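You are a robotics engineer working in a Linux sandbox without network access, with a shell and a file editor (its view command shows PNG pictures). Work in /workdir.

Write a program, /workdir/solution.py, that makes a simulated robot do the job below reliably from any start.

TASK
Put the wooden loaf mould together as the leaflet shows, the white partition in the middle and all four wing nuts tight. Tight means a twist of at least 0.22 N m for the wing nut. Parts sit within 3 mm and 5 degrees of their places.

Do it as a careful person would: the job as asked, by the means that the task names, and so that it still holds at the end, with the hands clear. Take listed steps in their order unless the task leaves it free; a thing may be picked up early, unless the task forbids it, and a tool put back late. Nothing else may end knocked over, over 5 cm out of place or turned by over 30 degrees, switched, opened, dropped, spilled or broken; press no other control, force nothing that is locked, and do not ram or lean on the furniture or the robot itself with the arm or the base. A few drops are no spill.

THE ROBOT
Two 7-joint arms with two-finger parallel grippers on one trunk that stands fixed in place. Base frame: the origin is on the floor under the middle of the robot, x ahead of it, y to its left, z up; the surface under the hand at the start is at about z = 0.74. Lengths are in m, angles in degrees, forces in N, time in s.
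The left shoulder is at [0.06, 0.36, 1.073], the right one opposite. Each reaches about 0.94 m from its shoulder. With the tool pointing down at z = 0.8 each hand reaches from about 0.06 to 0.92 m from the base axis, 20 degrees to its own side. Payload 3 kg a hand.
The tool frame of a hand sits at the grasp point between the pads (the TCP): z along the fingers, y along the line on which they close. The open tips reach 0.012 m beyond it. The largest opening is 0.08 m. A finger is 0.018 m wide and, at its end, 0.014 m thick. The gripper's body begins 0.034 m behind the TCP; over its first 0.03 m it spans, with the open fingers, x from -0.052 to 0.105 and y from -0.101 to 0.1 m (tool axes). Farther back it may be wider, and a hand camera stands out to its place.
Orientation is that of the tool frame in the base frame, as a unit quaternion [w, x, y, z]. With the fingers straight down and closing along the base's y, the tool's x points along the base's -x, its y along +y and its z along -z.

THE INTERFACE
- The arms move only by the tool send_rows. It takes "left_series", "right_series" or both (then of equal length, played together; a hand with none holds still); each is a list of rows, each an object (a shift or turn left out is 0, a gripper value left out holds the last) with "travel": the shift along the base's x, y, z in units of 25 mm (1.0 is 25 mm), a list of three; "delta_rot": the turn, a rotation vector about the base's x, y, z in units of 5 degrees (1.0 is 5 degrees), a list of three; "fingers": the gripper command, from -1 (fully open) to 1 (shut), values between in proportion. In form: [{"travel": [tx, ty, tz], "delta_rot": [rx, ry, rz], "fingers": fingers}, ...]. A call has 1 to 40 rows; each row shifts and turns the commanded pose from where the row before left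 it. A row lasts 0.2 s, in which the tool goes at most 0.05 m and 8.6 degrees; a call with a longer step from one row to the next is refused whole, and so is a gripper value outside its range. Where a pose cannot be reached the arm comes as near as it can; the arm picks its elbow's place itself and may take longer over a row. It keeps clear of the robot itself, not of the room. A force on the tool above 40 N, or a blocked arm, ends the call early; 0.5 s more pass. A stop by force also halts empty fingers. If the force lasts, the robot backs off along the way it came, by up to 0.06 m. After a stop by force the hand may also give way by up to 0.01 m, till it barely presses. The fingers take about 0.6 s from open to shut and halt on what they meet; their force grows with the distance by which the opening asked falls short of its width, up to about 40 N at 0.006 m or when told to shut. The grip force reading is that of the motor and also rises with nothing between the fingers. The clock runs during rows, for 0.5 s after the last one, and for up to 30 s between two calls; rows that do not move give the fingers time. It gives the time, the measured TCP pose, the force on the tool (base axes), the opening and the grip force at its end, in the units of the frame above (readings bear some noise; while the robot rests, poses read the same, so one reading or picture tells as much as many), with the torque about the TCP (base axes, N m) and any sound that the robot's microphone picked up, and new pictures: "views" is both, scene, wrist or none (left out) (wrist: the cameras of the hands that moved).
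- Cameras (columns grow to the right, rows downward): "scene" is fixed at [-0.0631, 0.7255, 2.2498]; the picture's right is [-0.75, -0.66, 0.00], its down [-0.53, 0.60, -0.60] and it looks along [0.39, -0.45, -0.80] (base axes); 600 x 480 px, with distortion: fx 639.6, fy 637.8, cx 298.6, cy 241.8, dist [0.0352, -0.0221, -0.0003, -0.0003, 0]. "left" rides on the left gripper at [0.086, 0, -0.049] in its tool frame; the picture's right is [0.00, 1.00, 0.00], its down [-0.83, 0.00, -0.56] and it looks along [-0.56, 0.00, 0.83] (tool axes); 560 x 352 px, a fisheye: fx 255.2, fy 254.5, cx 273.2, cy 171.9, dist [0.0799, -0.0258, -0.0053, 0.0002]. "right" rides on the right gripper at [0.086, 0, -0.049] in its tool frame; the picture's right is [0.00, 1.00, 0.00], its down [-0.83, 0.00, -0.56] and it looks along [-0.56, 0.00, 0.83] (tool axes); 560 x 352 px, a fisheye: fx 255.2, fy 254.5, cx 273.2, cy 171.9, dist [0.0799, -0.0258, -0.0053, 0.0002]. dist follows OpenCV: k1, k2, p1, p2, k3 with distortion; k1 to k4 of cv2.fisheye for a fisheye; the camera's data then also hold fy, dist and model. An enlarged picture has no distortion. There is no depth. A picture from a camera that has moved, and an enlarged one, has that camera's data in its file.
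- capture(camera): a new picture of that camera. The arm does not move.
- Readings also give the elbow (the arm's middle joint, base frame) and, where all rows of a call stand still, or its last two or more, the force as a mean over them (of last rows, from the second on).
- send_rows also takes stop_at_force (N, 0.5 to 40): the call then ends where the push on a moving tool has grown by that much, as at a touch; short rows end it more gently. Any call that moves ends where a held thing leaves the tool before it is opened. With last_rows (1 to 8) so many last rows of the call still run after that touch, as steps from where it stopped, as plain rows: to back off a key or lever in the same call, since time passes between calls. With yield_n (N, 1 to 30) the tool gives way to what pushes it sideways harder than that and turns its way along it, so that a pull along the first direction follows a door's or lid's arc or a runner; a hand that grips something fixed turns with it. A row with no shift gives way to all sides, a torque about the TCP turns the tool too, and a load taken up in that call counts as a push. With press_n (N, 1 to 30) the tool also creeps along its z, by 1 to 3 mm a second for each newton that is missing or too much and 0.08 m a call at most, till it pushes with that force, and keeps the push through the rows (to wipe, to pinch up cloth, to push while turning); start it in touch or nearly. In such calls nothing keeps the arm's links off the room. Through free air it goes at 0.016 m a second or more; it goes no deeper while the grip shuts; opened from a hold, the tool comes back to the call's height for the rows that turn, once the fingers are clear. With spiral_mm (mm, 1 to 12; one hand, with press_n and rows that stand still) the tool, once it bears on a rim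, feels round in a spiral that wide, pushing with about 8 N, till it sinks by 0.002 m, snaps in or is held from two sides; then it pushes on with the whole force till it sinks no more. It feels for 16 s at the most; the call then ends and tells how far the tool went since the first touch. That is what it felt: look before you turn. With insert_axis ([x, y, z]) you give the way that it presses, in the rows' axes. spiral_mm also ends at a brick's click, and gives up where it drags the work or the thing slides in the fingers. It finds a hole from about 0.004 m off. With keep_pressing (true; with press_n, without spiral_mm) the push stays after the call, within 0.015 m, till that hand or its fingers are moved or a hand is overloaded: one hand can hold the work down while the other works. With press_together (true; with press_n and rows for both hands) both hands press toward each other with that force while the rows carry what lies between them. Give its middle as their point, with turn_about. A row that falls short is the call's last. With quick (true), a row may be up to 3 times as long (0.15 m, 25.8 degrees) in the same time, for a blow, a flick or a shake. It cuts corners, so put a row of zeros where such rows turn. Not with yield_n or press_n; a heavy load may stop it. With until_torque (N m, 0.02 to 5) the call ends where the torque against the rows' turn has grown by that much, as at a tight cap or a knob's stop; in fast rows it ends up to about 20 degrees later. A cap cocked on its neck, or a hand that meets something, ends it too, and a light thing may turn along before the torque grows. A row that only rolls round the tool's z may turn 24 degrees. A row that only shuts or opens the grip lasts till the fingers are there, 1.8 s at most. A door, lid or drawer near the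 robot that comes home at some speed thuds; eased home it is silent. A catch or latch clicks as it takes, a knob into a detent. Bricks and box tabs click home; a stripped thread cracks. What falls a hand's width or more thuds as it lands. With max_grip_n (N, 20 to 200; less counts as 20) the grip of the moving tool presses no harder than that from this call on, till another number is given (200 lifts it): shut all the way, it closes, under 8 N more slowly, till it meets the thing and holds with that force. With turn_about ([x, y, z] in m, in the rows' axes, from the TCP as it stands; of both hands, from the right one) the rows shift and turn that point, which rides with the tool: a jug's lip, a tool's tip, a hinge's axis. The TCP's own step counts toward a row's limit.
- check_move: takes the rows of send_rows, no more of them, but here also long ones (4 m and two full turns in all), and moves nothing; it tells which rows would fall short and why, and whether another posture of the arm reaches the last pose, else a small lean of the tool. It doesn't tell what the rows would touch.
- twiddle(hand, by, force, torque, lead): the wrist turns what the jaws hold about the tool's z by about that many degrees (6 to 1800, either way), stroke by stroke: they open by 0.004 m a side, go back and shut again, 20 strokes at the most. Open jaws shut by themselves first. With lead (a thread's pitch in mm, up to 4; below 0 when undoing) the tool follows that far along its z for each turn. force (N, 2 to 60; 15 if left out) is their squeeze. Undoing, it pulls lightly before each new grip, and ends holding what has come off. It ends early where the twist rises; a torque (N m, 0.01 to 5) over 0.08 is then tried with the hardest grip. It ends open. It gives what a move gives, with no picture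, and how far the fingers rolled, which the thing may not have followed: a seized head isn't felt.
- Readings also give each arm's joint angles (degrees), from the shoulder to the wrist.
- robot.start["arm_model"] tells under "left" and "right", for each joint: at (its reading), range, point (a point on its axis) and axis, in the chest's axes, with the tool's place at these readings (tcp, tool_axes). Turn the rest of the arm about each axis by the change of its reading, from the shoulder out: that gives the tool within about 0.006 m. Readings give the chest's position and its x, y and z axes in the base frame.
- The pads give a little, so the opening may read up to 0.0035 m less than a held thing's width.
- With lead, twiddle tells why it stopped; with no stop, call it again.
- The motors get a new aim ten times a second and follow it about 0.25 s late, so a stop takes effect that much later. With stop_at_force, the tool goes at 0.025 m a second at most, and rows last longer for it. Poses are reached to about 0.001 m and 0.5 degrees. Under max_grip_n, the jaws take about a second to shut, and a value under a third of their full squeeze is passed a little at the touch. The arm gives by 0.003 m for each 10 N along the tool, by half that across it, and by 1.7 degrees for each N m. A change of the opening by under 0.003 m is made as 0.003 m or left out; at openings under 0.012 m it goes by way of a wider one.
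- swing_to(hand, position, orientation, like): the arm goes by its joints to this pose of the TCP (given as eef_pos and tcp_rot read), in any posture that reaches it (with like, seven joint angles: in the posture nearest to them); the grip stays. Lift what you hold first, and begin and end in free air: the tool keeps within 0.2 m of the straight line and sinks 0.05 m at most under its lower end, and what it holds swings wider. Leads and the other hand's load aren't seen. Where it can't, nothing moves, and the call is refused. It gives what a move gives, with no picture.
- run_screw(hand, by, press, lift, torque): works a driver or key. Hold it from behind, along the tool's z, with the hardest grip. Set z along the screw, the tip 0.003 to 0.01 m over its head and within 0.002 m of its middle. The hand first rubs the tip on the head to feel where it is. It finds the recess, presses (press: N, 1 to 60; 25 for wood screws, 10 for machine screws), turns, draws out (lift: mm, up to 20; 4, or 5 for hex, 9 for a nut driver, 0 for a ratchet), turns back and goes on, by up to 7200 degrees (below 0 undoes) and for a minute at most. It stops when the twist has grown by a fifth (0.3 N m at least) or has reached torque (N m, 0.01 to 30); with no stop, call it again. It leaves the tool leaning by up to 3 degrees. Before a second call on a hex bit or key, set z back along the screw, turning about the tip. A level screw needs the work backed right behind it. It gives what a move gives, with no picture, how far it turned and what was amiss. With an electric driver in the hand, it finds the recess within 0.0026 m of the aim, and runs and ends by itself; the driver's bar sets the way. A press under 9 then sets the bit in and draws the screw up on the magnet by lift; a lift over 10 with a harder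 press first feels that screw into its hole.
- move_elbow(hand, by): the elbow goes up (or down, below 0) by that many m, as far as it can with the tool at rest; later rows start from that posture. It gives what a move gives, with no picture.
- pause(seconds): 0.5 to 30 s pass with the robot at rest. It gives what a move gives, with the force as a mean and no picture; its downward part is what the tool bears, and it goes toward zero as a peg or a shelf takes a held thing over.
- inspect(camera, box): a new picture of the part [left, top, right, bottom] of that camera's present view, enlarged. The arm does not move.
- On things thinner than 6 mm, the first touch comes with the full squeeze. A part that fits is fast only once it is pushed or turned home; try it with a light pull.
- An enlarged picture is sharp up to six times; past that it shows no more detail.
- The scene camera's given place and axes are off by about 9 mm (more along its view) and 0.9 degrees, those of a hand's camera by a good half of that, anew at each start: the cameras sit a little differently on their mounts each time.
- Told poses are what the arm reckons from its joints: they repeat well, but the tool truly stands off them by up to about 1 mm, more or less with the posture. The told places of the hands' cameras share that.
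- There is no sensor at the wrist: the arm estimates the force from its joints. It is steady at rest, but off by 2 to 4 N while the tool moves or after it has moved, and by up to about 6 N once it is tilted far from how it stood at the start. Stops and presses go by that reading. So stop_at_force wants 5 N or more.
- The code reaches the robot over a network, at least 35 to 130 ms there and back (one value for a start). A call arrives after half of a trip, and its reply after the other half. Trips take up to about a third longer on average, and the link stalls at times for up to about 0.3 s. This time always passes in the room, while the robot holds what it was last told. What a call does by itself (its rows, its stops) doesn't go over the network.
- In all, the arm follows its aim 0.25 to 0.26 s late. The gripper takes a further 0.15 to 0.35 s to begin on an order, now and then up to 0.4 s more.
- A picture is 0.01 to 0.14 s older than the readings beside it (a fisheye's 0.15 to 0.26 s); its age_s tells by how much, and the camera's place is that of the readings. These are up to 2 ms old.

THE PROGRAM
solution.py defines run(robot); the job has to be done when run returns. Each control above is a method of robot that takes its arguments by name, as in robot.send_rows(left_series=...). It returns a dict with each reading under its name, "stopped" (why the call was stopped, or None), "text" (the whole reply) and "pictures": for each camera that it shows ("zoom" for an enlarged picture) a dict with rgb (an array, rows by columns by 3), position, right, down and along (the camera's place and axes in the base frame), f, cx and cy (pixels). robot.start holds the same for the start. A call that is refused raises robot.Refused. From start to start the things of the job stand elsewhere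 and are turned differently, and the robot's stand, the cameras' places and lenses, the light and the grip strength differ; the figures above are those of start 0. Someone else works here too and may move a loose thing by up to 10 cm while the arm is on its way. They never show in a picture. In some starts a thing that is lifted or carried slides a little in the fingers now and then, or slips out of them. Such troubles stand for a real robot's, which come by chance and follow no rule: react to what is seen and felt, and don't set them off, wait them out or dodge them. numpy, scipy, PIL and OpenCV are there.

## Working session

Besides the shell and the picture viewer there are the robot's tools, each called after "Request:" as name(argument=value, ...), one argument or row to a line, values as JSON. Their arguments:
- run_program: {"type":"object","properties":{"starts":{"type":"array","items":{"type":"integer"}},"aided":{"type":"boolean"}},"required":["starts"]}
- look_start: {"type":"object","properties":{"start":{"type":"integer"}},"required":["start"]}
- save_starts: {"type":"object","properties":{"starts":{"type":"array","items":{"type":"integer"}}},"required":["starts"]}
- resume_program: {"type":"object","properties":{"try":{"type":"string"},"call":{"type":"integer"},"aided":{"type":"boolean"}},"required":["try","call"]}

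Start 0 reads:
t: 0.0
left_eef_pos: [0.5154, 0.1517, 1.0585]
left_tcp_rot: [0.0, 0.001, 1.0, 0.0]
left_contact_force: [0.0, 0.0, 0.0]
left_ft_torque: [0.0, 0.0, 0.0]
left_opening: 0.08
left_finger_force: 0.0
left_joint angles: [19.2, -7.2, 5.2, 128.8, 0.7, 58.4, 23.9]
left_elbow: [0.0969, 0.3389, 1.3971]
right_eef_pos: [0.5323, -0.2812, 1.0638]
right_tcp_rot: [0.001, 0.002, 1.0, 0.001]
right_contact_force: [0.0, 0.0, 0.0]
right_ft_torque: [0.0, 0.0, 0.0]
right_opening: 0.08
right_finger_force: 0.0
right_joint angles: [4.7, -11.2, 4.6, 132.4, 1.1, 58.7, 8.8]
right_elbow: [0.0781, -0.3519, 1.3992]
chest position: [-0.0001, 0.0, 1.0732]
chest axes: [[1.0, -0.0004, 0.0], [0.0004, 1.0, 0.0], [0.0, 0.0, 1.0]]
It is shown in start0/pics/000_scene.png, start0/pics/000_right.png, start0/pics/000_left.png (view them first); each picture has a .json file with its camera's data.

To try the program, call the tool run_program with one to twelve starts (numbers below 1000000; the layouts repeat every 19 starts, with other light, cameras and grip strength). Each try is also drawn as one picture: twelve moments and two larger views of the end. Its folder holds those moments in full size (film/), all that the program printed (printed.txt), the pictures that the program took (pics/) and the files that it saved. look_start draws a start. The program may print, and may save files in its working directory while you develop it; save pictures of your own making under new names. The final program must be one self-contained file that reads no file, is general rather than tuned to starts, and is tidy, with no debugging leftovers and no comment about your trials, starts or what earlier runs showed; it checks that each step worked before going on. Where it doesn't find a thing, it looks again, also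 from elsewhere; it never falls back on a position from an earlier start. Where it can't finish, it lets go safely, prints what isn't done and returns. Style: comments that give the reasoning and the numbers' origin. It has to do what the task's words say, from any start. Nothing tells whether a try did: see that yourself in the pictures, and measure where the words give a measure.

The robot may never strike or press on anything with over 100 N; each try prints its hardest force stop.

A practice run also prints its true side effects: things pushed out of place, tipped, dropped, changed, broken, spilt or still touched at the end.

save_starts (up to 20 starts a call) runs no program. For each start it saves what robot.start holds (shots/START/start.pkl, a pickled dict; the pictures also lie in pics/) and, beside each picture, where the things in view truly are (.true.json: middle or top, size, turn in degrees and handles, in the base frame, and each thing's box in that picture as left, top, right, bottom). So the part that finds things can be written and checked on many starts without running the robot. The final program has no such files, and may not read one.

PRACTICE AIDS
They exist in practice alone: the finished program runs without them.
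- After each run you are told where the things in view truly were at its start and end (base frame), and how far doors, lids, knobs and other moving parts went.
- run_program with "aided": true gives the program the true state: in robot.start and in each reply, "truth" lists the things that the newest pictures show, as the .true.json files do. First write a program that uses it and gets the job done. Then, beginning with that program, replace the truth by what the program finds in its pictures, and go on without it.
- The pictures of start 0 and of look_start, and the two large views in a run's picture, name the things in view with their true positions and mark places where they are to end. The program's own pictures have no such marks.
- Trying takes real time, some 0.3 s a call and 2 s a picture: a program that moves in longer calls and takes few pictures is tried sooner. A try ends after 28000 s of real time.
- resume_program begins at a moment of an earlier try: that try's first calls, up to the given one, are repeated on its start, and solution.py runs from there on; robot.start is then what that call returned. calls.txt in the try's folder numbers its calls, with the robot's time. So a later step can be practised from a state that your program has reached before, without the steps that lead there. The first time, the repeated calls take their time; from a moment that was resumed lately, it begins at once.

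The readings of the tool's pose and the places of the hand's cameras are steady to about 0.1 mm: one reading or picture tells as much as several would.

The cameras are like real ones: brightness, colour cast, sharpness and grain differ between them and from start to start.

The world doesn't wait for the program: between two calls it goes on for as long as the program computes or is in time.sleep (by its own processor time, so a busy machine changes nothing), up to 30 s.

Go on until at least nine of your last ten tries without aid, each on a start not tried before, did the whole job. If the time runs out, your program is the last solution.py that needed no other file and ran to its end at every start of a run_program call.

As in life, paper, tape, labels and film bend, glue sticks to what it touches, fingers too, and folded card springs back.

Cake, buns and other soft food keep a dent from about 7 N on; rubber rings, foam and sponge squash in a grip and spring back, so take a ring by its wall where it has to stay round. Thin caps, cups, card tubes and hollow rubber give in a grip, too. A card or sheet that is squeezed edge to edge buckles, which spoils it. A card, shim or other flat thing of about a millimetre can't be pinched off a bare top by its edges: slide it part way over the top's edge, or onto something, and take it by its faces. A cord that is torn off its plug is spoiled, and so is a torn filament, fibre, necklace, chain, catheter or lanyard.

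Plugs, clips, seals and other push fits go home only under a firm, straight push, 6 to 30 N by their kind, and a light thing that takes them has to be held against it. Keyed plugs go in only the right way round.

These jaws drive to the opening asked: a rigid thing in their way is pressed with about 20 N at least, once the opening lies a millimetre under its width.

```bash
cd /workdir; ls -laR . | head -60; cat start0/pics/*.json; nproc; free -g; python3 -c "import cv2, scipy, numpy; print(cv2.__version__, scipy.__version__, numpy.__version__)"
```

```text
.:
total 16
drwxr-xr-x  4 agent agent 4096 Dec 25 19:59 .
drwxr-xr-x 22 root  root  4096 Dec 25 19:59 ..
drwxr-xr-x  2 agent agent 4096 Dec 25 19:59 pics
drwxr-xr-x  3 agent agent 4096 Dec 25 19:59 start0

./pics:
total 8
drwxr-xr-x 2 agent agent 4096 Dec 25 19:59 .
drwxr-xr-x 4 agent agent 4096 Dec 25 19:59 ..

./start0:
total 12
drwxr-xr-x 3 agent agent 4096 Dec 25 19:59 .
drwxr-xr-x 4 agent agent 4096 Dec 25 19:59 ..
drwxr-xr-x 2 agent agent 4096 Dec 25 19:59 pics

./start0/pics:
total 972
drwxr-xr-x 2 agent agent   4096 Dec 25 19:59 .
drwxr-xr-x 3 agent agent   4096 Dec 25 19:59 ..
-rw-r--r-- 1 agent agent    272 Jan  1  1970 000_left.json
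-rw-r--r-- 1 agent agent 285566 Jan  1  1970 000_left.png
-rw-r--r-- 1 agent agent    273 Jan  1  1970 000_right.json
-rw-r--r-- 1 agent agent 297691 Jan  1  1970 000_right.png
-rw-r--r-- 1 agent agent    280 Jan  1  1970 000_scene.json
-rw-r--r-- 1 agent agent 388582 Jan  1  1970 000_scene.png
{"position": [0.4282, 0.1513, 1.1069], "right": [0.0004, 1.0, 0.0005], "down": [0.8275, -0.0005, 0.5614], "along": [0.5614, 0.0002, -0.8275], "f": 255.2, "cx": 273.2, "cy": 171.9, "fy": 254.5, "dist": [0.0799, -0.0258, -0.0053, 0.0002], "model": "fisheye", "age_s": 0.202}{"position": [0.4456, -0.2817, 1.1118], "right": [0.003, 1.0, 0.0015], "down": [0.8263, -0.0034, 0.5633], "along": [0.5633, -0.0005, -0.8263], "f": 255.2, "cx": 273.2, "cy": 171.9, "fy": 254.5, "dist": [0.0799, -0.0258, -0.0053, 0.0002], "model": "fisheye", "age_s": 0.244}{"position": [-0.0631, 0.7255, 2.2498], "right": [-0.7515, -0.6597, 0.0], "down": [-0.5301, 0.6039, -0.5953], "along": [0.3927, -0.4474, -0.8035], "f": 639.6, "cx": 298.6, "cy": 241.8, "fy": 637.8, "dist": [0.0352, -0.0221, -0.0003, -0.0003, 0], "model": "radial", "age_s": 0.108}2
               total        used        free      shared  buff/cache   available
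Mem:               3           0           3           0           0           3
Swap:              0           0           0
4.12.0 1.16.1 2.3.5
```

View /workdir/start0/pics/000_scene.png

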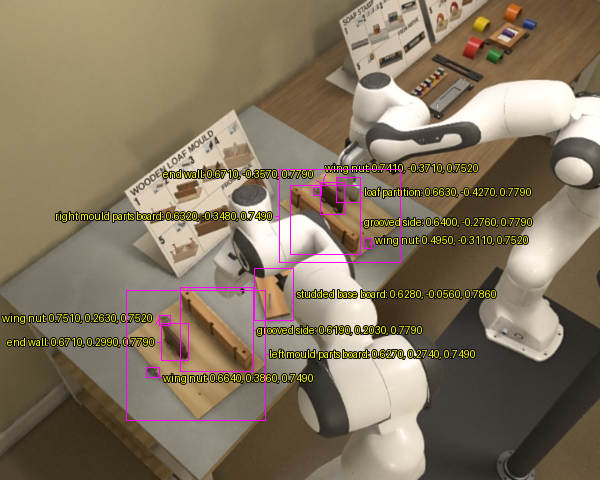

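View /workdir/start0/pics/000_right.png

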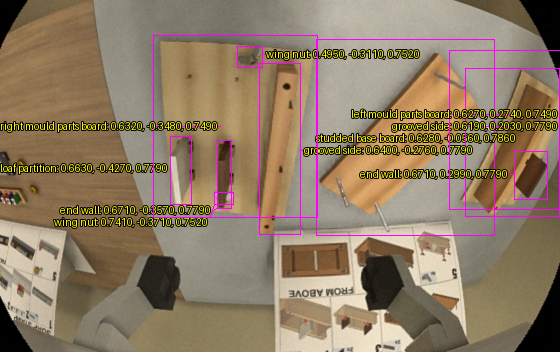

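View /workdir/start0/pics/000_left.png

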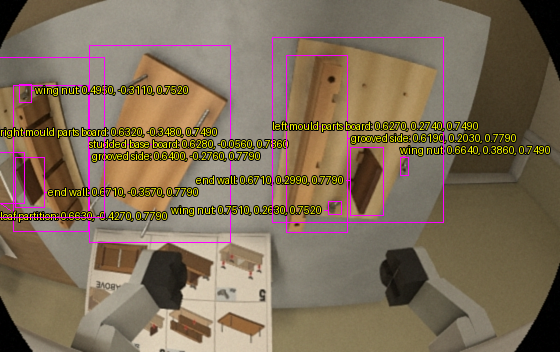

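Request:
save_starts(
  starts=[0,1,2,3,4,5,6,7,8,9,10,11,12,13,14,15,16,17,18],
)

```text
shots/0: start.pkl, pics/000_scene.true.json, pics/000_right.true.json, pics/000_left.true.json
shots/1: start.pkl, pics/000_scene.true.json, pics/000_right.true.json, pics/000_left.true.json
shots/2: start.pkl, pics/000_scene.true.json, pics/000_right.true.json, pics/000_left.true.json
shots/3: start.pkl, pics/000_scene.true.json, pics/000_right.true.json, pics/000_left.true.json
shots/4: start.pkl, pics/000_scene.true.json, pics/000_right.true.json, pics/000_left.true.json
shots/5: start.pkl, pics/000_scene.true.json, pics/000_right.true.json, pics/000_left.true.json
shots/6: start.pkl, pics/000_scene.true.json, pics/000_right.true.json, pics/000_left.true.json
shots/7: start.pkl, pics/000_scene.true.json, pics/000_right.true.json, pics/000_left.true.json
shots/8: start.pkl, pics/000_scene.true.json, pics/000_right.true.json, pics/000_left.true.json
shots/9: start.pkl, pics/000_scene.true.json, pics/000_right.true.json, pics/000_left.true.json
shots/10: start.pkl, pics/000_scene.true.json, pics/000_right.true.json, pics/000_left.true.json
shots/11: start.pkl, pics/000_scene.true.json, pics/000_right.true.json, pics/000_left.true.json
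shots/12: start.pkl, pics/000_scene.true.json, pics/000_right.true.json, pics/000_left.true.json
shots/13: start.pkl, pics/000_scene.true.json, pics/000_right.true.json, pics/000_left.true.json
shots/14: start.pkl, pics/000_scene.true.json, pics/000_right.true.json, pics/000_left.true.json
shots/15: start.pkl, pics/000_scene.true.json, pics/000_right.true.json, pics/000_left.true.json
shots/16: start.pkl, pics/000_scene.true.json, pics/000_right.true.json, pics/000_left.true.json
shots/17: start.pkl, pics/000_scene.true.json, pics/000_right.true.json, pics/000_left.true.json
shots/18: start.pkl, pics/000_scene.true.json, pics/000_right.true.json, pics/000_left.true.json
```

```bash
cd /workdir; ls -R shots/0; cat shots/0/pics/000_scene.true.json; echo; python3 -c "
import pickle
d=pickle.load(open('shots/0/start.pkl','rb'))
for k,v in d.items():
    if k!='pictures': print(k, v)
for k,v in d['pictures'].items():
    print(k,{a:(b if a!='rgb' else b.shape) for a,b in v.items()})
"
```

```text
shots/0:
pics
start.pkl

shots/0/pics:
000_left.json
000_left.png
000_left.true.json
000_right.json
000_right.png
000_right.true.json
000_scene.json
000_scene.png
000_scene.true.json
{"time_s": 0.0, "things": [{"name": "studded base board", "centre": [0.628, -0.056, 0.786], "size": [0.29, 0.14, 0.092], "yaw": -35.0, "tilt": 0, "foot_top_z": [0.74, 0.832], "box": [254, 268, 293, 320]}, {"name": "grooved side", "centre": [0.619, 0.203, 0.779], "size": [0.27, 0.024, 0.066], "yaw": -7.0, "tilt": 0, "foot_top_z": [0.746, 0.812], "box": [180, 287, 253, 371]}, {"name": "end wall", "centre": [0.671, 0.299, 0.779], "size": [0.01, 0.09, 0.066], "yaw": -97.0, "tilt": 0, "foot_top_z": [0.746, 0.812], "box": [161, 323, 188, 360]}, {"name": "grooved side", "centre": [0.64, -0.276, 0.779], "size":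 [0.27, 0.024, 0.066], "yaw": -6.0, "tilt": 0, "foot_top_z": [0.746, 0.812], "box": [290, 185, 360, 254]}, {"name": "end wall", "centre": [0.671, -0.357, 0.779], "size": [0.01, 0.09, 0.066], "yaw": -96.0, "tilt": 0, "foot_top_z": [0.746, 0.812], "box": [320, 182, 344, 214]}, {"name": "loaf partition", "centre": [0.663, -0.427, 0.779], "size": [0.01, 0.09, 0.066], "yaw": -96.0, "tilt": 0, "foot_top_z": [0.746, 0.812], "box": [336, 177, 360, 202]}, {"name": "wing nut", "centre": [0.751, 0.263, 0.752], "size": [0.036, 0.015, 0.02], "yaw": 167.0, "tilt": 98, "foot_top_z": [0.74, 0.764], "box": [159, 315, 170, 325]}, {"name": "wing nut", "centre": [0.664, 0.386, 0.749], "size": [0.036, 0.015, 0.02], "yaw": -172.0, "tilt": 141, "foot_top_z": [0.736, 0.761], "box": [146, 367, 159, 377]}, {"name": "wing nut", "centre": [0.495, -0.311, 0.752], "size": [0.036, 0.015, 0.02], "yaw": -62.0, "tilt": 116, "foot_top_z": [0.741, 0.763], "box": [364, 238, 371, 248]}, {"name": "wing nut", "centre": [0.741, -0.371, 0.752], "size": [0.036, 0.015, 0.02], "yaw": -90.0, "tilt": 116, "foot_top_z": [0.741, 0.763], "box": [313, 187, 321, 195]}, {"name": "right mould parts board", "centre": [0.632, -0.348, 0.749], "size": [0.22, 0.31, 0.018], "yaw": -96.0, "tilt": 0, "foot_top_z": [0.74, 0.758], "box": [279, 169, 400, 262]}, {"name": "left mould parts board", "centre": [0.627, 0.274, 0.749], "size": [0.22, 0.31, 0.018], "yaw": -97.0, "tilt": 0, "foot_top_z": [0.74, 0.758], "box": [126, 290, 265, 420]}]}
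stopped None
text t: 0.0
left_eef_pos: [0.5154, 0.1517, 1.0585]
left_tcp_rot: [0.0, 0.001, 1.0, 0.0]
left_contact_force: [0.0, 0.0, 0.0]
left_ft_torque: [0.0, 0.0, 0.0]
left_opening: 0.08
left_finger_force: 0.0
left_joint angles: [19.2, -7.2, 5.2, 128.8, 0.7, 58.4, 23.9]
left_elbow: [0.0969, 0.3389, 1.3971]
right_eef_pos: [0.5323, -0.2812, 1.0638]
right_tcp_rot: [0.001, 0.002, 1.0, 0.001]
right_contact_force: [0.0, 0.0, 0.0]
right_ft_torque: [0.0, 0.0, 0.0]
right_opening: 0.08
right_finger_force: 0.0
right_joint angles: [4.7, -11.2, 4.6, 132.4, 1.1, 58.7, 8.8]
right_elbow: [0.0781, -0.3519, 1.3992]
chest position: [-0.0001, 0.0, 1.0732]
chest axes: [[1.0, -0.0004, 0.0], [0.0004, 1.0, 0.0], [0.0, 0.0, 1.0]]
t 0.0
left_eef_pos [0.5154, 0.1517, 1.0585]
left_tcp_rot [0.0, 0.001, 1.0, 0.0]
left_contact_force [0.0, 0.0, 0.0]
left_ft_torque [0.0, 0.0, 0.0]
left_opening 0.08
left_finger_force 0.0
left_joint angles [19.2, -7.2, 5.2, 128.8, 0.7, 58.4, 23.9]
left_elbow [0.0969, 0.3389, 1.3971]
right_eef_pos [0.5323, -0.2812, 1.0638]
right_tcp_rot [0.001, 0.002, 1.0, 0.001]
right_contact_force [0.0, 0.0, 0.0]
right_ft_torque [0.0, 0.0, 0.0]
right_opening 0.08
right_finger_force 0.0
right_joint angles [4.7, -11.2, 4.6, 132.4, 1.1, 58.7, 8.8]
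right_elbow [0.0781, -0.3519, 1.3992]
chest position [-0.0001, 0.0, 1.0732]
chest axes [[1.0, -0.0004, 0.0], [0.0004, 1.0, 0.0], [0.0, 0.0, 1.0]]
arm_model {'left': {'at': [19.23, -7.18, 5.19, 128.8, 0.74, 58.42, 23.93], 'range': [[-164.0, 164.0], [-99.0, 99.0], [-164.0, 164.0], [6.0, 174.0], [-164.0, 164.0], [-33.0, 179.0], [-209.0, 119.0]], 'point': [[0.06, 0.36, 0.0], [0.06, 0.36, 0.0], [0.0227, 0.373, 0.3135], [0.0972, 0.3391, 0.3238], [0.435, 0.1877, 0.1926], [0.435, 0.1877, 0.1926], [0.5153, 0.152, 0.0855]], 'axis': [[0.0, 0.0, -1.0], [0.3293, 0.9442, 0.0], [0.118, -0.0412, -0.9922], [0.4127, 0.9108, 0.0113], [-0.7779, 0.3459, 0.5246], [0.4065, 0.9136, 0.0003], [0.0008, -0.0007, 1.0]], 'slides': [False, False, False, False, False, False, False], 'tcp': [0.5152, 0.1521, -0.0145], 'tool_axes': [[-1.0, 0.001, 0.0008], [0.001, 1.0, 0.0007], [-0.0008, 0.0007, -1.0]]}, 'right': {'at': [4.68, -11.24, 4.59, 132.43, 1.14, 58.67, 8.8], 'range': [[-164.0, 164.0], [-99.0, 99.0], [-164.0, 164.0], [6.0, 174.0], [-164.0, 164.0], [-33.0, 179.0], [-209.0, 119.0]], 'point': [[0.06, -0.36, 0.0], [0.06, -0.36, 0.0], [-0.0014, -0.365, 0.3099], [0.0785, -0.3519, 0.326], [0.4452, -0.2946, 0.1974], [0.4452, -0.2946, 0.1974], [0.5323, -0.2813, 0.0906]], 'axis': [[0.0, 0.0, 1.0], [-0.0816, 0.9967, 0.0], [-0.1943, -0.0159, 0.9808], [-0.1596, 0.9871, -0.0156], [0.8454, 0.1285, -0.5184], [-0.1495, 0.9888, 0.0013], [0.0017, 0.0016, -1.0]], 'slides': [False, False, False, False, False, False, False], 'tcp': [0.5325, -0.2811, -0.0094], 'tool_axes': [[-1.0, 0.0037, -0.0017], [0.0037, 1.0, 0.0016], [0.0017, 0.0016, -1.0]]}}
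scene {'position': array([-0.0631,  0.7255,  2.2498]), 'right': array([-0.7515, -0.6597,  0.    ]), 'down': array([-0.5301,  0.6039, -0.5953]), 'along': array([ 0.3927, -0.4474, -0.8035]), 'f': 639.6, 'cx': 298.6, 'cy': 241.8, 'fy': 637.8, 'dist': array([ 0.0352, -0.0221, -0.0003, -0.0003,  0.    ]), 'model': 'radial', 'age_s': 0.108, 'rgb': (480, 600, 3)}
right {'position': array([ 0.4456, -0.2817,  1.1118]), 'right': array([0.003 , 1.    , 0.0015]), 'down': array([ 0.8263, -0.0034,  0.5633]), 'along': array([ 5.633e-01, -5.000e-04, -8.263e-01]), 'f': 255.2, 'cx': 273.2, 'cy': 171.9, 'fy': 254.5, 'dist': array([ 0.0799, -0.0258, -0.0053,  0.0002]), 'model': 'fisheye', 'age_s': 0.244, 'rgb': (352, 560, 3)}
left {'position': array([0.4282, 0.1513, 1.1069]), 'right': array([4.e-04, 1.e+00, 5.e-04]), 'down': array([ 8.275e-01, -5.000e-04,  5.614e-01]), 'along': array([ 5.614e-01,  2.000e-04, -8.275e-01]), 'f': 255.2, 'cx': 273.2, 'cy': 171.9, 'fy': 254.5, 'dist': array([ 0.0799, -0.0258, -0.0053,  0.0002]), 'model': 'fisheye', 'age_s': 0.202, 'rgb': (352, 560, 3)}
```

Request:
look_start(
  start=1,
)

```text
t: 0.0
left_eef_pos: [0.5397, 0.3081, 1.0328]
left_tcp_rot: [0.001, 0.001, 1.0, 0.0]
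left_contact_force: [0.0, 0.0, 0.0]
left_ft_torque: [0.0, 0.0, 0.0]
left_opening: 0.0801
left_finger_force: 0.0
left_joint angles: [2.2, -8.6, 3.8, 134.4, 0.7, 54.1, 5.6]
left_elbow: [0.094, 0.353, 1.3979]
right_eef_pos: [0.5465, -0.2001, 1.0421]
right_tcp_rot: [0.0, 0.001, 1.0, 0.0]
right_contact_force: [0.0, 0.0, 0.0]
right_ft_torque: [0.0, 0.0, 0.0]
right_opening: 0.0801
right_finger_force: 0.0
right_joint angles: [13.2, -4.2, 5.0, 128.0, 0.4, 56.2, 18.0]
right_elbow: [0.1149, -0.3398, 1.3942]
chest position: [0.0001, -0.0, 1.073]
chest axes: [[1.0, -0.0004, 0.0], [0.0004, 1.0, 0.0], [0.0, 0.0, 1.0]]
pictures: runs/002_start1/pics/000_scene.png, runs/002_start1/pics/000_right.png, runs/002_start1/pics/000_left.png
```

View /workdir/runs/002_start1/pics/000_scene.png

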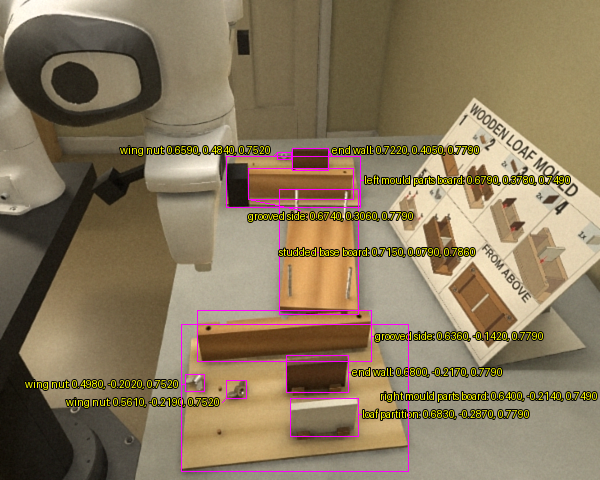

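```bash
cd /workdir; python3 -c "
import json
for s in range(19):
    d=json.load(open(f'shots/{s}/pics/000_scene.true.json'))
    print('start',s)
    for t in d['things']:
        print('  ',t['name'][:16].ljust(16),t['centre'],t['size'],t['yaw'],t['tilt'], [k for k in t if k not in ('name','centre','size','yaw','tilt','foot_top_z','box')] or '')
"
```

```text
start 0
   studded base boa [0.628, -0.056, 0.786] [0.29, 0.14, 0.092] -35.0 0 
   grooved side     [0.619, 0.203, 0.779] [0.27, 0.024, 0.066] -7.0 0 
   end wall         [0.671, 0.299, 0.779] [0.01, 0.09, 0.066] -97.0 0 
   grooved side     [0.64, -0.276, 0.779] [0.27, 0.024, 0.066] -6.0 0 
   end wall         [0.671, -0.357, 0.779] [0.01, 0.09, 0.066] -96.0 0 
   loaf partition   [0.663, -0.427, 0.779] [0.01, 0.09, 0.066] -96.0 0 
   wing nut         [0.751, 0.263, 0.752] [0.036, 0.015, 0.02] 167.0 98 
   wing nut         [0.664, 0.386, 0.749] [0.036, 0.015, 0.02] -172.0 141 
   wing nut         [0.495, -0.311, 0.752] [0.036, 0.015, 0.02] -62.0 116 
   wing nut         [0.741, -0.371, 0.752] [0.036, 0.015, 0.02] -90.0 116 
   right mould part [0.632, -0.348, 0.749] [0.22, 0.31, 0.018] -96.0 0 
   left mould parts [0.627, 0.274, 0.749] [0.22, 0.31, 0.018] -97.0 0 
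start 1
   studded base boa [0.715, 0.079, 0.786] [0.29, 0.14, 0.092] -97.0 0 
   grooved side     [0.674, 0.306, 0.779] [0.27, 0.024, 0.066] -4.0 0 
   end wall         [0.722, 0.405, 0.779] [0.01, 0.09, 0.066] -94.0 0 
   grooved side     [0.636, -0.142, 0.779] [0.27, 0.024, 0.066] 3.0 0 
   end wall         [0.68, -0.217, 0.779] [0.01, 0.09, 0.066] -87.0 0 
   loaf partition   [0.683, -0.287, 0.779] [0.01, 0.09, 0.066] -87.0 0 
   wing nut         [0.761, 0.454, 0.752] [0.036, 0.015, 0.02] -58.0 98 
   wing nut         [0.659, 0.484, 0.752] [0.036, 0.015, 0.02] 180.0 122 
   wing nut         [0.498, -0.202, 0.752] [0.036, 0.015, 0.02] -42.0 98 
   wing nut         [0.561, -0.219, 0.752] [0.036, 0.015, 0.02] -133.0 116 
   right mould part [0.64, -0.214, 0.749] [0.22, 0.31, 0.018] -87.0 0 
   left mould parts [0.679, 0.378, 0.749] [0.22, 0.31, 0.018] -94.0 0 
start 2
   studded base boa [0.62, -0.03, 0.786] [0.29, 0.14, 0.092] -90.0 0 
   grooved side     [0.623, 0.2, 0.779] [0.27, 0.024, 0.066] -162.0 0 
   end wall         [0.608, 0.303, 0.779] [0.01, 0.09, 0.066] -90.0 0 
   grooved side     [0.739, -0.252, 0.779] [0.27, 0.024, 0.066] 83.0 0 
   end wall         [0.64, -0.329, 0.779] [0.01, 0.09, 0.066] -95.0 0 
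   loaf partition   [0.634, -0.399, 0.779] [0.01, 0.09, 0.066] -95.0 0 
   wing nut         [0.433, 0.304, 0.752] [0.036, 0.015, 0.02] 175.0 98 
   wing nut         [0.609, 0.354, 0.752] [0.036, 0.015, 0.02] -83.0 98 
   wing nut         [0.646, -0.226, 0.752] [0.036, 0.015, 0.02] -68.0 98 
   wing nut         [0.529, -0.422, 0.751] [0.036, 0.015, 0.02] 17.0 134 
   right mould part [0.6, -0.321, 0.749] [0.22, 0.31, 0.018] -95.0 0 
   left mould parts [0.568, 0.273, 0.749] [0.22, 0.31, 0.018] -90.0 0 
   loaf mould leafl [0.905, -0.148, 0.873] [0.42, 0.193, 0.265] -83.0 0 
start 3
   studded base boa [0.715, -0.036, 0.786] [0.29, 0.14, 0.092] -93.0 0 
   grooved side     [0.708, 0.208, 0.779] [0.27, 0.024, 0.066] -164.0 0 
   end wall         [0.675, 0.305, 0.779] [0.01, 0.09, 0.066] -94.0 0 
   grooved side     [0.659, -0.255, 0.779] [0.27, 0.024, 0.066] 1.0 0 
   end wall         [0.717, -0.347, 0.779] [0.01, 0.09, 0.066] -95.0 0 
   loaf partition   [0.711, -0.416, 0.779] [0.01, 0.09, 0.066] -95.0 0 
   wing nut         [0.486, 0.299, 0.752] [0.036, 0.015, 0.02] 62.0 116 
   wing nut         [0.684, 0.365, 0.752] [0.036, 0.015, 0.02] -133.0 98 
   wing nut         [0.539, -0.332, 0.752] [0.036, 0.015, 0.02] -153.0 98 
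   wing nut         [0.611, -0.37, 0.752] [0.036, 0.015, 0.02] 16.0 98 
   left mould parts [0.633, 0.278, 0.749] [0.22, 0.31, 0.018] -94.0 0 
   right mould part [0.677, -0.338, 0.749] [0.22, 0.31, 0.018] -95.0 0 
start 4
   studded base boa [0.521, -0.084, 0.786] [0.29, 0.14, 0.092] 3.0 0 
   grooved side     [0.447, 0.201, 0.779] [0.27, 0.024, 0.066] -97.0 0 
   end wall         [0.546, 0.231, 0.779] [0.01, 0.09, 0.066] -101.0 0 
   grooved side     [0.479, -0.268, 0.779] [0.27, 0.024, 0.066] -6.0 0 
   end wall         [0.511, -0.349, 0.779] [0.01, 0.09, 0.066] -96.0 0 
   loaf partition   [0.503, -0.418, 0.779] [0.01, 0.09, 0.066] -96.0 0 
   wing nut         [0.584, 0.19, 0.752] [0.036, 0.015, 0.02] 23.0 98 
   wing nut         [0.639, 0.266, 0.752] [0.036, 0.015, 0.02] -80.0 98 
   wing nut         [0.388, -0.308, 0.752] [0.036, 0.015, 0.02] -6.0 116 
   wing nut         [0.405, -0.43, 0.752] [0.036, 0.015, 0.02] -98.0 98 
   left mould parts [0.501, 0.209, 0.749] [0.22, 0.31, 0.018] -101.0 0 
   right mould part [0.472, -0.34, 0.749] [0.22, 0.31, 0.018] -96.0 0 
   loaf mould leafl [0.801, 0.065, 0.873] [0.42, 0.193, 0.265] -94.0 0 
start 5
   studded base boa [0.698, 0.058, 0.786] [0.29, 0.14, 0.092] -86.0 0 
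   grooved side     [0.725, 0.422, 0.779] [0.27, 0.024, 0.066] 177.0 0 
   end wall         [0.7, 0.386, 0.779] [0.01, 0.09, 0.066] -93.0 0 
   grooved side     [0.671, -0.162, 0.779] [0.27, 0.024, 0.066] -3.0 0 
   end wall         [0.706, -0.242, 0.779] [0.01, 0.09, 0.066] -93.0 0 
   loaf partition   [0.702, -0.311, 0.779] [0.01, 0.09, 0.066] -93.0 0 
   wing nut         [0.541, 0.396, 0.752] [0.036, 0.015, 0.02] 176.0 98 
   wing nut         [0.736, 0.473, 0.746] [0.036, 0.015, 0.02] -98.0 95 
   wing nut         [0.507, -0.138, 0.747] [0.036, 0.015, 0.02] -78.0 127 
   wing nut         [0.617, -0.254, 0.752] [0.036, 0.015, 0.02] 151.0 116 
   left mould parts [0.659, 0.359, 0.749] [0.22, 0.31, 0.018] -93.0 0 
   right mould part [0.666, -0.234, 0.749] [0.22, 0.31, 0.018] -93.0 0 
start 6
   studded base boa [0.673, -0.068, 0.786] [0.29, 0.14, 0.092] -141.0 0 
   grooved side     [0.605, 0.179, 0.779] [0.27, 0.024, 0.066] -169.0 0 
   end wall         [0.678, 0.26, 0.779] [0.01, 0.09, 0.066] -83.0 0 
   grooved side     [0.663, -0.298, 0.779] [0.27, 0.024, 0.066] 0.0 0 
   end wall         [0.703, -0.375, 0.779] [0.01, 0.09, 0.066] -90.0 0 
   loaf partition   [0.702, -0.445, 0.779] [0.01, 0.09, 0.066] -90.0 0 
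   wing nut         [0.478, 0.217, 0.748] [0.036, 0.015, 0.02] -81.0 131 
   wing nut         [0.475, 0.262, 0.748] [0.036, 0.015, 0.02] -8.0 107 
   wing nut         [0.512, -0.39, 0.752] [0.036, 0.015, 0.02] 50.0 98 
   wing nut         [0.7, -0.485, 0.75] [0.036, 0.015, 0.02] 46.0 124 
   right mould part [0.663, -0.37, 0.749] [0.22, 0.31, 0.018] -90.0 0 
   left mould parts [0.642, 0.226, 0.749] [0.22, 0.31, 0.018] -83.0 0 
start 7
   studded base boa [0.683, 0.004, 0.786] [0.29, 0.14, 0.092] -33.0 0 
   grooved side     [0.688, 0.236, 0.779] [0.27, 0.024, 0.066] -169.0 0 
   end wall         [0.686, 0.311, 0.779] [0.01, 0.09, 0.066] -91.0 0 
   grooved side     [0.653, -0.222, 0.779] [0.27, 0.024, 0.066] -4.0 0 
   end wall         [0.688, -0.301, 0.779] [0.01, 0.09, 0.066] -94.0 0 
   loaf partition   [0.684, -0.371, 0.779] [0.01, 0.09, 0.066] -94.0 0 
   wing nut         [0.504, 0.26, 0.752] [0.036, 0.015, 0.02] -173.0 98 
   wing nut         [0.633, 0.367, 0.752] [0.036, 0.015, 0.02] 97.0 98 
   wing nut         [0.512, -0.279, 0.752] [0.036, 0.015, 0.02] -157.0 98 
   wing nut         [0.587, -0.387, 0.752] [0.036, 0.015, 0.02] -92.0 98 
   right mould part [0.649, -0.294, 0.749] [0.22, 0.31, 0.018] -94.0 0 
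   left mould parts [0.646, 0.281, 0.749] [0.22, 0.31, 0.018] -91.0 0 
start 8
   studded base boa [0.571, 0.087, 0.786] [0.29, 0.14, 0.092] 80.0 0 
   grooved side     [0.495, 0.32, 0.779] [0.27, 0.024, 0.066] -2.0 0 
   end wall         [0.538, 0.421, 0.779] [0.01, 0.09, 0.066] -92.0 0 
   grooved side     [0.51, -0.166, 0.779] [0.27, 0.024, 0.066] -8.0 0 
   end wall         [0.539, -0.248, 0.779] [0.01, 0.09, 0.066] -98.0 0 
   loaf partition   [0.529, -0.317, 0.779] [0.01, 0.09, 0.066] -98.0 0 
   wing nut         [0.421, 0.24, 0.746] [0.036, 0.015, 0.02] 104.0 98 
   wing nut         [0.428, 0.516, 0.746] [0.036, 0.015, 0.02] 52.0 95 
   wing nut         [0.633, -0.244, 0.752] [0.036, 0.015, 0.02] 161.0 98 
   wing nut         [0.428, -0.321, 0.752] [0.036, 0.015, 0.02] -38.0 116 
   right mould part [0.5, -0.238, 0.749] [0.22, 0.31, 0.018] -98.0 0 
   loaf mould leafl [0.832, 0.192, 0.873] [0.42, 0.193, 0.265] -76.0 0 
   left mould parts [0.497, 0.392, 0.749] [0.22, 0.31, 0.018] -92.0 0 
start 9
   studded base boa [0.629, -0.076, 0.786] [0.29, 0.14, 0.092] -103.0 0 
   grooved side     [0.579, 0.179, 0.779] [0.27, 0.024, 0.066] 6.0 0 
   end wall         [0.609, 0.285, 0.779] [0.01, 0.09, 0.066] -84.0 0 
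   grooved side     [0.533, -0.304, 0.779] [0.27, 0.024, 0.066] -3.0 0 
   end wall         [0.569, -0.383, 0.779] [0.01, 0.09, 0.066] -93.0 0 
   loaf partition   [0.566, -0.453, 0.779] [0.01, 0.09, 0.066] -93.0 0 
   wing nut         [0.417, 0.124, 0.747] [0.036, 0.015, 0.02] -72.0 125 
   wing nut         [0.446, 0.326, 0.752] [0.036, 0.015, 0.02] -97.0 98 
   wing nut         [0.389, -0.371, 0.752] [0.036, 0.015, 0.02] 40.0 98 
   wing nut         [0.448, -0.471, 0.752] [0.036, 0.015, 0.02] -89.0 119 
   right mould part [0.53, -0.376, 0.749] [0.22, 0.31, 0.018] -93.0 0 
   left mould parts [0.572, 0.251, 0.749] [0.22, 0.31, 0.018] -84.0 0 
start 10
   studded base boa [0.622, -0.049, 0.786] [0.29, 0.14, 0.092] 89.0 0 
   grooved side     [0.463, 0.139, 0.779] [0.27, 0.024, 0.066] -113.0 2 
   end wall         [0.615, 0.29, 0.779] [0.01, 0.09, 0.066] -90.0 0 
   grooved side     [0.602, -0.286, 0.779] [0.27, 0.024, 0.066] -13.0 0 
   end wall         [0.624, -0.37, 0.779] [0.01, 0.09, 0.066] -103.0 0 
   loaf partition   [0.609, -0.438, 0.779] [0.01, 0.09, 0.066] -103.0 0 
   wing nut         [0.707, 0.279, 0.752] [0.036, 0.015, 0.02] 21.0 98 
   wing nut         [0.703, 0.329, 0.752] [0.036, 0.015, 0.02] 153.0 98 
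   wing nut         [0.455, -0.161, 0.746] [0.036, 0.015, 0.02] -19.0 98 
   wing nut         [0.533, -0.377, 0.752] [0.036, 0.015, 0.02] 30.0 116 
   right mould part [0.586, -0.356, 0.749] [0.22, 0.31, 0.018] -103.0 0 
   left mould parts [0.574, 0.26, 0.749] [0.22, 0.31, 0.018] -90.0 0 
start 11
   studded base boa [0.613, 0.072, 0.786] [0.29, 0.14, 0.092] -96.0 0 
   grooved side     [0.589, 0.257, 0.779] [0.27, 0.024, 0.066] -3.0 0 
   end wall         [0.58, 0.394, 0.779] [0.01, 0.09, 0.066] -88.0 0 
   grooved side     [0.512, -0.2, 0.779] [0.27, 0.024, 0.066] -178.0 0 
   end wall         [0.588, -0.248, 0.779] [0.01, 0.09, 0.066] -85.0 0 
   loaf partition   [0.594, -0.318, 0.779] [0.01, 0.09, 0.066] -85.0 0 
   wing nut         [0.583, 0.353, 0.752] [0.036, 0.015, 0.02] -24.0 98 
   wing nut         [0.381, 0.462, 0.748] [0.036, 0.015, 0.02] 85.0 89 
   wing nut         [0.406, -0.309, 0.752] [0.036, 0.015, 0.02] 99.0 98 
   wing nut         [0.688, -0.314, 0.752] [0.036, 0.015, 0.02] 36.0 116 
   left mould parts [0.541, 0.363, 0.749] [0.22, 0.31, 0.018] -88.0 0 
   right mould part [0.548, -0.247, 0.749] [0.22, 0.31, 0.018] -85.0 0 
start 12
   studded base boa [0.654, 0.07, 0.786] [0.29, 0.14, 0.092] -80.0 0 
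   grooved side     [0.592, 0.279, 0.779] [0.27, 0.024, 0.066] 11.0 0 
   end wall         [0.661, 0.421, 0.779] [0.01, 0.09, 0.066] -82.0 0 
   grooved side     [0.486, -0.301, 0.779] [0.27, 0.024, 0.066] -89.0 0 
   end wall         [0.647, -0.241, 0.779] [0.01, 0.09, 0.066] -80.0 0 
   loaf partition   [0.66, -0.31, 0.779] [0.01, 0.09, 0.066] -80.0 0 
   wing nut         [0.731, 0.37, 0.752] [0.036, 0.015, 0.02] 48.0 98 
   wing nut         [0.469, 0.403, 0.751] [0.036, 0.015, 0.02] -161.0 134 
   wing nut         [0.564, -0.134, 0.749] [0.036, 0.015, 0.02] -155.0 144 
   wing nut         [0.566, -0.291, 0.752] [0.036, 0.015, 0.02] 108.0 98 
   right mould part [0.607, -0.243, 0.749] [0.22, 0.31, 0.018] -80.0 0 
   left mould parts [0.626, 0.386, 0.749] [0.22, 0.31, 0.018] -82.0 0 
start 13
   studded base boa [0.678, 0.002, 0.786] [0.29, 0.14, 0.092] -10.0 0 
   grooved side     [0.604, 0.239, 0.779] [0.27, 0.024, 0.066] 176.0 0 
   end wall         [0.725, 0.356, 0.779] [0.01, 0.09, 0.066] -96.0 0 
   grooved side     [0.615, -0.192, 0.779] [0.27, 0.024, 0.066] 5.0 0 
   end wall         [0.662, -0.265, 0.779] [0.01, 0.09, 0.066] -85.0 0 
   loaf partition   [0.668, -0.335, 0.779] [0.01, 0.09, 0.066] -85.0 0 
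   wing nut         [0.637, 0.385, 0.752] [0.036, 0.015, 0.02] 58.0 98 
   wing nut         [0.786, 0.39, 0.752] [0.036, 0.015, 0.02] 133.0 98 
   wing nut         [0.509, -0.292, 0.752] [0.036, 0.015, 0.02] 82.0 116 
   wing nut         [0.523, -0.337, 0.756] [0.036, 0.015, 0.02] -10.0 0 
   right mould part [0.621, -0.264, 0.749] [0.22, 0.31, 0.018] -85.0 0 
   left mould parts [0.682, 0.33, 0.749] [0.22, 0.31, 0.018] -96.0 0 
start 14
   studded base boa [0.579, -0.022, 0.786] [0.29, 0.14, 0.092] 165.0 0 
   grooved side     [0.669, 0.232, 0.779] [0.27, 0.024, 0.066] 3.0 0 
   end wall         [0.618, 0.268, 0.779] [0.01, 0.09, 0.066] -86.0 0 
   grooved side     [0.531, -0.294, 0.779] [0.27, 0.024, 0.066] 13.0 0 
   end wall         [0.587, -0.36, 0.779] [0.01, 0.09, 0.066] -77.0 0 
   loaf partition   [0.603, -0.428, 0.779] [0.01, 0.09, 0.066] -77.0 0 
   wing nut         [0.707, 0.301, 0.752] [0.036, 0.015, 0.02] 120.0 98 
   wing nut         [0.573, 0.336, 0.752] [0.036, 0.015, 0.02] 170.0 118 
   wing nut         [0.383, -0.38, 0.748] [0.036, 0.015, 0.02] -111.0 123 
   wing nut         [0.405, -0.473, 0.746] [0.036, 0.015, 0.02] 59.0 95 
   left mould parts [0.58, 0.235, 0.749] [0.22, 0.31, 0.018] -86.0 0 
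   right mould part [0.547, -0.364, 0.749] [0.22, 0.31, 0.018] -77.0 0 
start 15
   studded base boa [0.53, 0.145, 0.786] [0.29, 0.14, 0.092] 14.0 0 
   grooved side     [0.491, 0.34, 0.779] [0.27, 0.024, 0.066] -168.0 0 
   end wall         [0.56, 0.445, 0.779] [0.01, 0.09, 0.066] -81.0 0 
   grooved side     [0.504, -0.122, 0.779] [0.27, 0.024, 0.066] 11.0 0 
   end wall         [0.508, -0.198, 0.779] [0.01, 0.09, 0.066] -81.0 0 
   loaf partition   [0.519, -0.267, 0.779] [0.01, 0.09, 0.066] -81.0 0 
   wing nut         [0.366, 0.374, 0.746] [0.036, 0.015, 0.02] 158.0 95 
   wing nut         [0.469, 0.432, 0.752] [0.036, 0.015, 0.02] -28.0 98 
   wing nut         [0.347, -0.246, 0.752] [0.036, 0.015, 0.02] 15.0 98 
   wing nut         [0.385, -0.314, 0.752] [0.036, 0.015, 0.02] -155.0 98 
   left mould parts [0.525, 0.409, 0.749] [0.22, 0.31, 0.018] -81.0 0 
   right mould part [0.468, -0.199, 0.749] [0.22, 0.31, 0.018] -81.0 0 
   loaf mould leafl [0.848, 0.067, 0.873] [0.42, 0.193, 0.265] -88.0 0 
start 16
   studded base boa [0.68, 0.014, 0.786] [0.29, 0.14, 0.092] 173.0 0 
   grooved side     [0.685, 0.323, 0.779] [0.27, 0.024, 0.066] 23.0 0 
   end wall         [0.682, 0.432, 0.779] [0.01, 0.09, 0.066] -67.0 0 
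   grooved side     [0.661, -0.175, 0.779] [0.27, 0.024, 0.066] -8.0 0 
   end wall         [0.69, -0.257, 0.779] [0.01, 0.09, 0.066] -98.0 0 
   loaf partition   [0.68, -0.326, 0.779] [0.01, 0.09, 0.066] -98.0 0 
   wing nut         [0.563, 0.343, 0.756] [0.036, 0.015, 0.02] 13.0 0 
   wing nut         [0.764, 0.463, 0.752] [0.036, 0.015, 0.02] 3.0 98 
   wing nut         [0.534, -0.206, 0.752] [0.036, 0.015, 0.02] -118.0 98 
   wing nut         [0.539, -0.334, 0.752] [0.036, 0.015, 0.02] -9.0 119 
   left mould parts [0.657, 0.389, 0.749] [0.22, 0.31, 0.018] -67.0 0 
   right mould part [0.651, -0.246, 0.749] [0.22, 0.31, 0.018] -98.0 0 
start 17
   studded base boa [0.674, -0.002, 0.786] [0.29, 0.14, 0.092] -26.0 0 
   grooved side     [0.676, 0.209, 0.779] [0.27, 0.024, 0.066] -1.0 0 
   end wall         [0.719, 0.311, 0.779] [0.01, 0.09, 0.066] -91.0 0 
   grooved side     [0.676, -0.205, 0.779] [0.27, 0.024, 0.066] -7.0 0 
   end wall         [0.706, -0.287, 0.779] [0.01, 0.09, 0.066] -97.0 0 
   loaf partition   [0.697, -0.356, 0.779] [0.01, 0.09, 0.066] -97.0 0 
   wing nut         [0.633, 0.327, 0.752] [0.036, 0.015, 0.02] 53.0 98 
   wing nut         [0.67, 0.388, 0.752] [0.036, 0.015, 0.02] -16.0 98 
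   wing nut         [0.506, -0.266, 0.747] [0.036, 0.015, 0.02] 157.0 94 
   wing nut         [0.554, -0.328, 0.756] [0.036, 0.015, 0.02] -22.0 0 
   right mould part [0.666, -0.277, 0.749] [0.22, 0.31, 0.018] -97.0 0 
   left mould parts [0.678, 0.281, 0.749] [0.22, 0.31, 0.018] -91.0 0 
start 18
   studded base boa [0.608, 0.086, 0.786] [0.29, 0.14, 0.092] 86.0 0 
   grooved side     [0.582, 0.359, 0.779] [0.27, 0.024, 0.066] 179.0 0 
   end wall         [0.523, 0.439, 0.779] [0.01, 0.09, 0.066] -89.0 0 
   grooved side     [0.461, -0.13, 0.779] [0.27, 0.024, 0.066] 5.0 0 
   end wall         [0.507, -0.203, 0.779] [0.01, 0.09, 0.066] -85.0 0 
   loaf partition   [0.512, -0.273, 0.779] [0.01, 0.09, 0.066] -85.0 0 
   wing nut         [0.372, 0.299, 0.751] [0.036, 0.015, 0.02] 22.0 134 
   wing nut         [0.377, 0.499, 0.752] [0.036, 0.015, 0.02] 145.0 98 
   wing nut         [0.361, -0.205, 0.756] [0.036, 0.015, 0.02] 10.0 0 
   wing nut         [0.367, -0.259, 0.752] [0.036, 0.015, 0.02] 18.0 98 
   left mould parts [0.483, 0.409, 0.749] [0.22, 0.31, 0.018] -89.0 0 
   right mould part [0.467, -0.201, 0.749] [0.22, 0.31, 0.018] -85.0 0 
   loaf mould leafl [0.835, 0.009, 0.873] [0.42, 0.193, 0.265] -92.0 0 
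```

```bash
cd /workdir; mkdir -p tmp; python3 -c "
from PIL import Image
import pickle
for k,rng in enumerate([range(0,6),range(6,12),range(12,19)]):
    W=Image.new('RGB',(1800,960 if k<2 else 1440))
    for i,s in enumerate(rng):
        d=pickle.load(open(f'shots/{s}/start.pkl','rb'))
        W.paste(Image.fromarray(d['pictures']['scene']['rgb']),((i%3)*600,(i//3)*480))
    W.save(f'tmp/scenes{k}.png')
for s in range(19):
    d=pickle.load(open(f'shots/{s}/start.pkl','rb'))
    p=d['pictures']
    print(s,p['scene']['position'],p['scene']['f'],p['scene']['rgb'].shape,p['left']['f'],p['left']['rgb'].shape,p['left']['model'],d['left_eef_pos'],d['right_eef_pos'],d['chest position'])
"
cat > solution.py <<'E'
import numpy as np
from PIL import Image
def run(robot):
    r=robot.inspect(camera='scene', box=[380,90,600,370])
    print(r['text']); print(r['pictures'].keys())
    for k,v in r['pictures'].items(): print({a:(b if a!='rgb' else b.shape) for a,b in v.items()})
    r=robot.inspect(camera='scene', box=[180,340,280,420])
    r=robot.inspect(camera='right', box=[200,100,400,240])
    for k,v in r['pictures'].items(): print({a:(b if a!='rgb' else b.shape) for a,b in v.items()})
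    print([a for a in dir(robot) if not a.startswith('_')])
    print(robot.start.get('truth'))
E
```

```text
0 [-0.0631  0.7255  2.2498] 639.6 (480, 600, 3) 255.2 (352, 560, 3) fisheye [0.5154, 0.1517, 1.0585] [0.5323, -0.2812, 1.0638] [-0.0001, 0.0, 1.0732]
1 [ 0.6319 -0.6474  1.3995] 484.4 (480, 600, 3) 255.2 (352, 560, 3) fisheye [0.5397, 0.3081, 1.0328] [0.5465, -0.2001, 1.0421] [0.0001, -0.0, 1.073]
2 [ 0.1829 -0.6758  1.9579] 634.0 (480, 600, 3) 255.2 (352, 560, 3) fisheye [0.4853, 0.2419, 1.0515] [0.5171, -0.2321, 1.0109] [-0.0001, 0.0, 1.0731]
3 [0.0957 0.897  1.6278] 639.6 (480, 600, 3) 255.2 (352, 560, 3) fisheye [0.5068, 0.2038, 1.1167] [0.4902, -0.2676, 1.1014] [-0.0001, -0.0001, 1.0732]
4 [-0.037  -0.7464  1.0941] 591.3 (480, 600, 3) 255.2 (352, 560, 3) fisheye [0.5569, 0.1664, 1.0225] [0.506, -0.2807, 1.0536] [-0.0001, -0.0, 1.0731]
5 [ 0.319  -0.7366  1.2251] 617.4 (480, 600, 3) 255.2 (352, 560, 3) fisheye [0.5809, 0.312, 1.0399] [0.6276, -0.1621, 1.0882] [-0.0, 0.0, 1.073]
6 [0.4368 0.4082 1.6704] 450.2 (480, 600, 3) 255.2 (352, 560, 3) fisheye [0.5048, 0.1615, 1.0649] [0.4917, -0.3024, 1.0139] [-0.0001, 0.0001, 1.0731]
7 [0.0574 0.8955 2.1959] 639.6 (480, 600, 3) 255.2 (352, 560, 3) fisheye [0.4963, 0.2376, 1.0186] [0.6352, -0.2046, 1.04] [-0.0001, -0.0001, 1.073]
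8 [0.1125 0.7207 1.501 ] 488.5 (480, 600, 3) 255.2 (352, 560, 3) fisheye [0.6336, 0.2886, 1.0739] [0.5807, -0.2148, 1.0378] [0.0, -0.0, 1.073]
9 [ 0.0725 -1.3055  1.9414] 639.6 (480, 600, 3) 255.2 (352, 560, 3) fisheye [0.6196, 0.1424, 1.1128] [0.4941, -0.2519, 1.0995] [0.0001, -0.0001, 1.0729]
10 [-0.1881 -0.8533  2.1398] 639.6 (480, 600, 3) 255.2 (352, 560, 3) fisheye [0.4707, 0.2426, 1.0671] [0.5285, -0.2845, 1.0144] [0.0, -0.0, 1.0732]
11 [-0.198   1.4692  1.4351] 639.6 (480, 600, 3) 255.2 (352, 560, 3) fisheye [0.6112, 0.3397, 1.0821] [0.5995, -0.1865, 1.1065] [-0.0001, 0.0, 1.0731]
12 [0.5659 0.7964 1.455 ] 504.2 (480, 600, 3) 255.2 (352, 560, 3) fisheye [0.4978, 0.2902, 1.1147] [0.4965, -0.1719, 1.1169] [-0.0001, -0.0001, 1.0729]
13 [-0.2489  1.1402  1.731 ] 639.6 (480, 600, 3) 255.2 (352, 560, 3) fisheye [0.4689, 0.219, 1.0476] [0.5618, -0.2443, 1.0145] [0.0001, 0.0001, 1.073]
14 [ 0.0168 -0.865   2.3137] 639.6 (480, 600, 3) 255.2 (352, 560, 3) fisheye [0.5714, 0.2557, 1.0826] [0.4698, -0.2223, 1.0987] [0.0, -0.0001, 1.073]
15 [ 0.1301 -0.5827  1.459 ] 550.5 (480, 600, 3) 255.2 (352, 560, 3) fisheye [0.5286, 0.3572, 1.0525] [0.6136, -0.1041, 1.0429] [0.0001, -0.0001, 1.073]
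16 [-0.103   0.8246  2.2554] 639.6 (480, 600, 3) 255.2 (352, 560, 3) fisheye [0.5667, 0.2821, 1.0341] [0.6047, -0.1397, 1.1097] [-0.0001, -0.0001, 1.073]
17 [0.4892 0.2882 1.7451] 498.3 (480, 600, 3) 255.2 (352, 560, 3) fisheye [0.4954, 0.2622, 1.0375] [0.563, -0.2164, 1.0508] [0.0001, 0.0, 1.073]
18 [ 0.2615 -0.5961  1.4188] 491.6 (480, 600, 3) 255.2 (352, 560, 3) fisheye [0.4651, 0.3275, 1.0227] [0.5802, -0.1316, 1.0808] [0.0, 0.0004, 1.0732]
```

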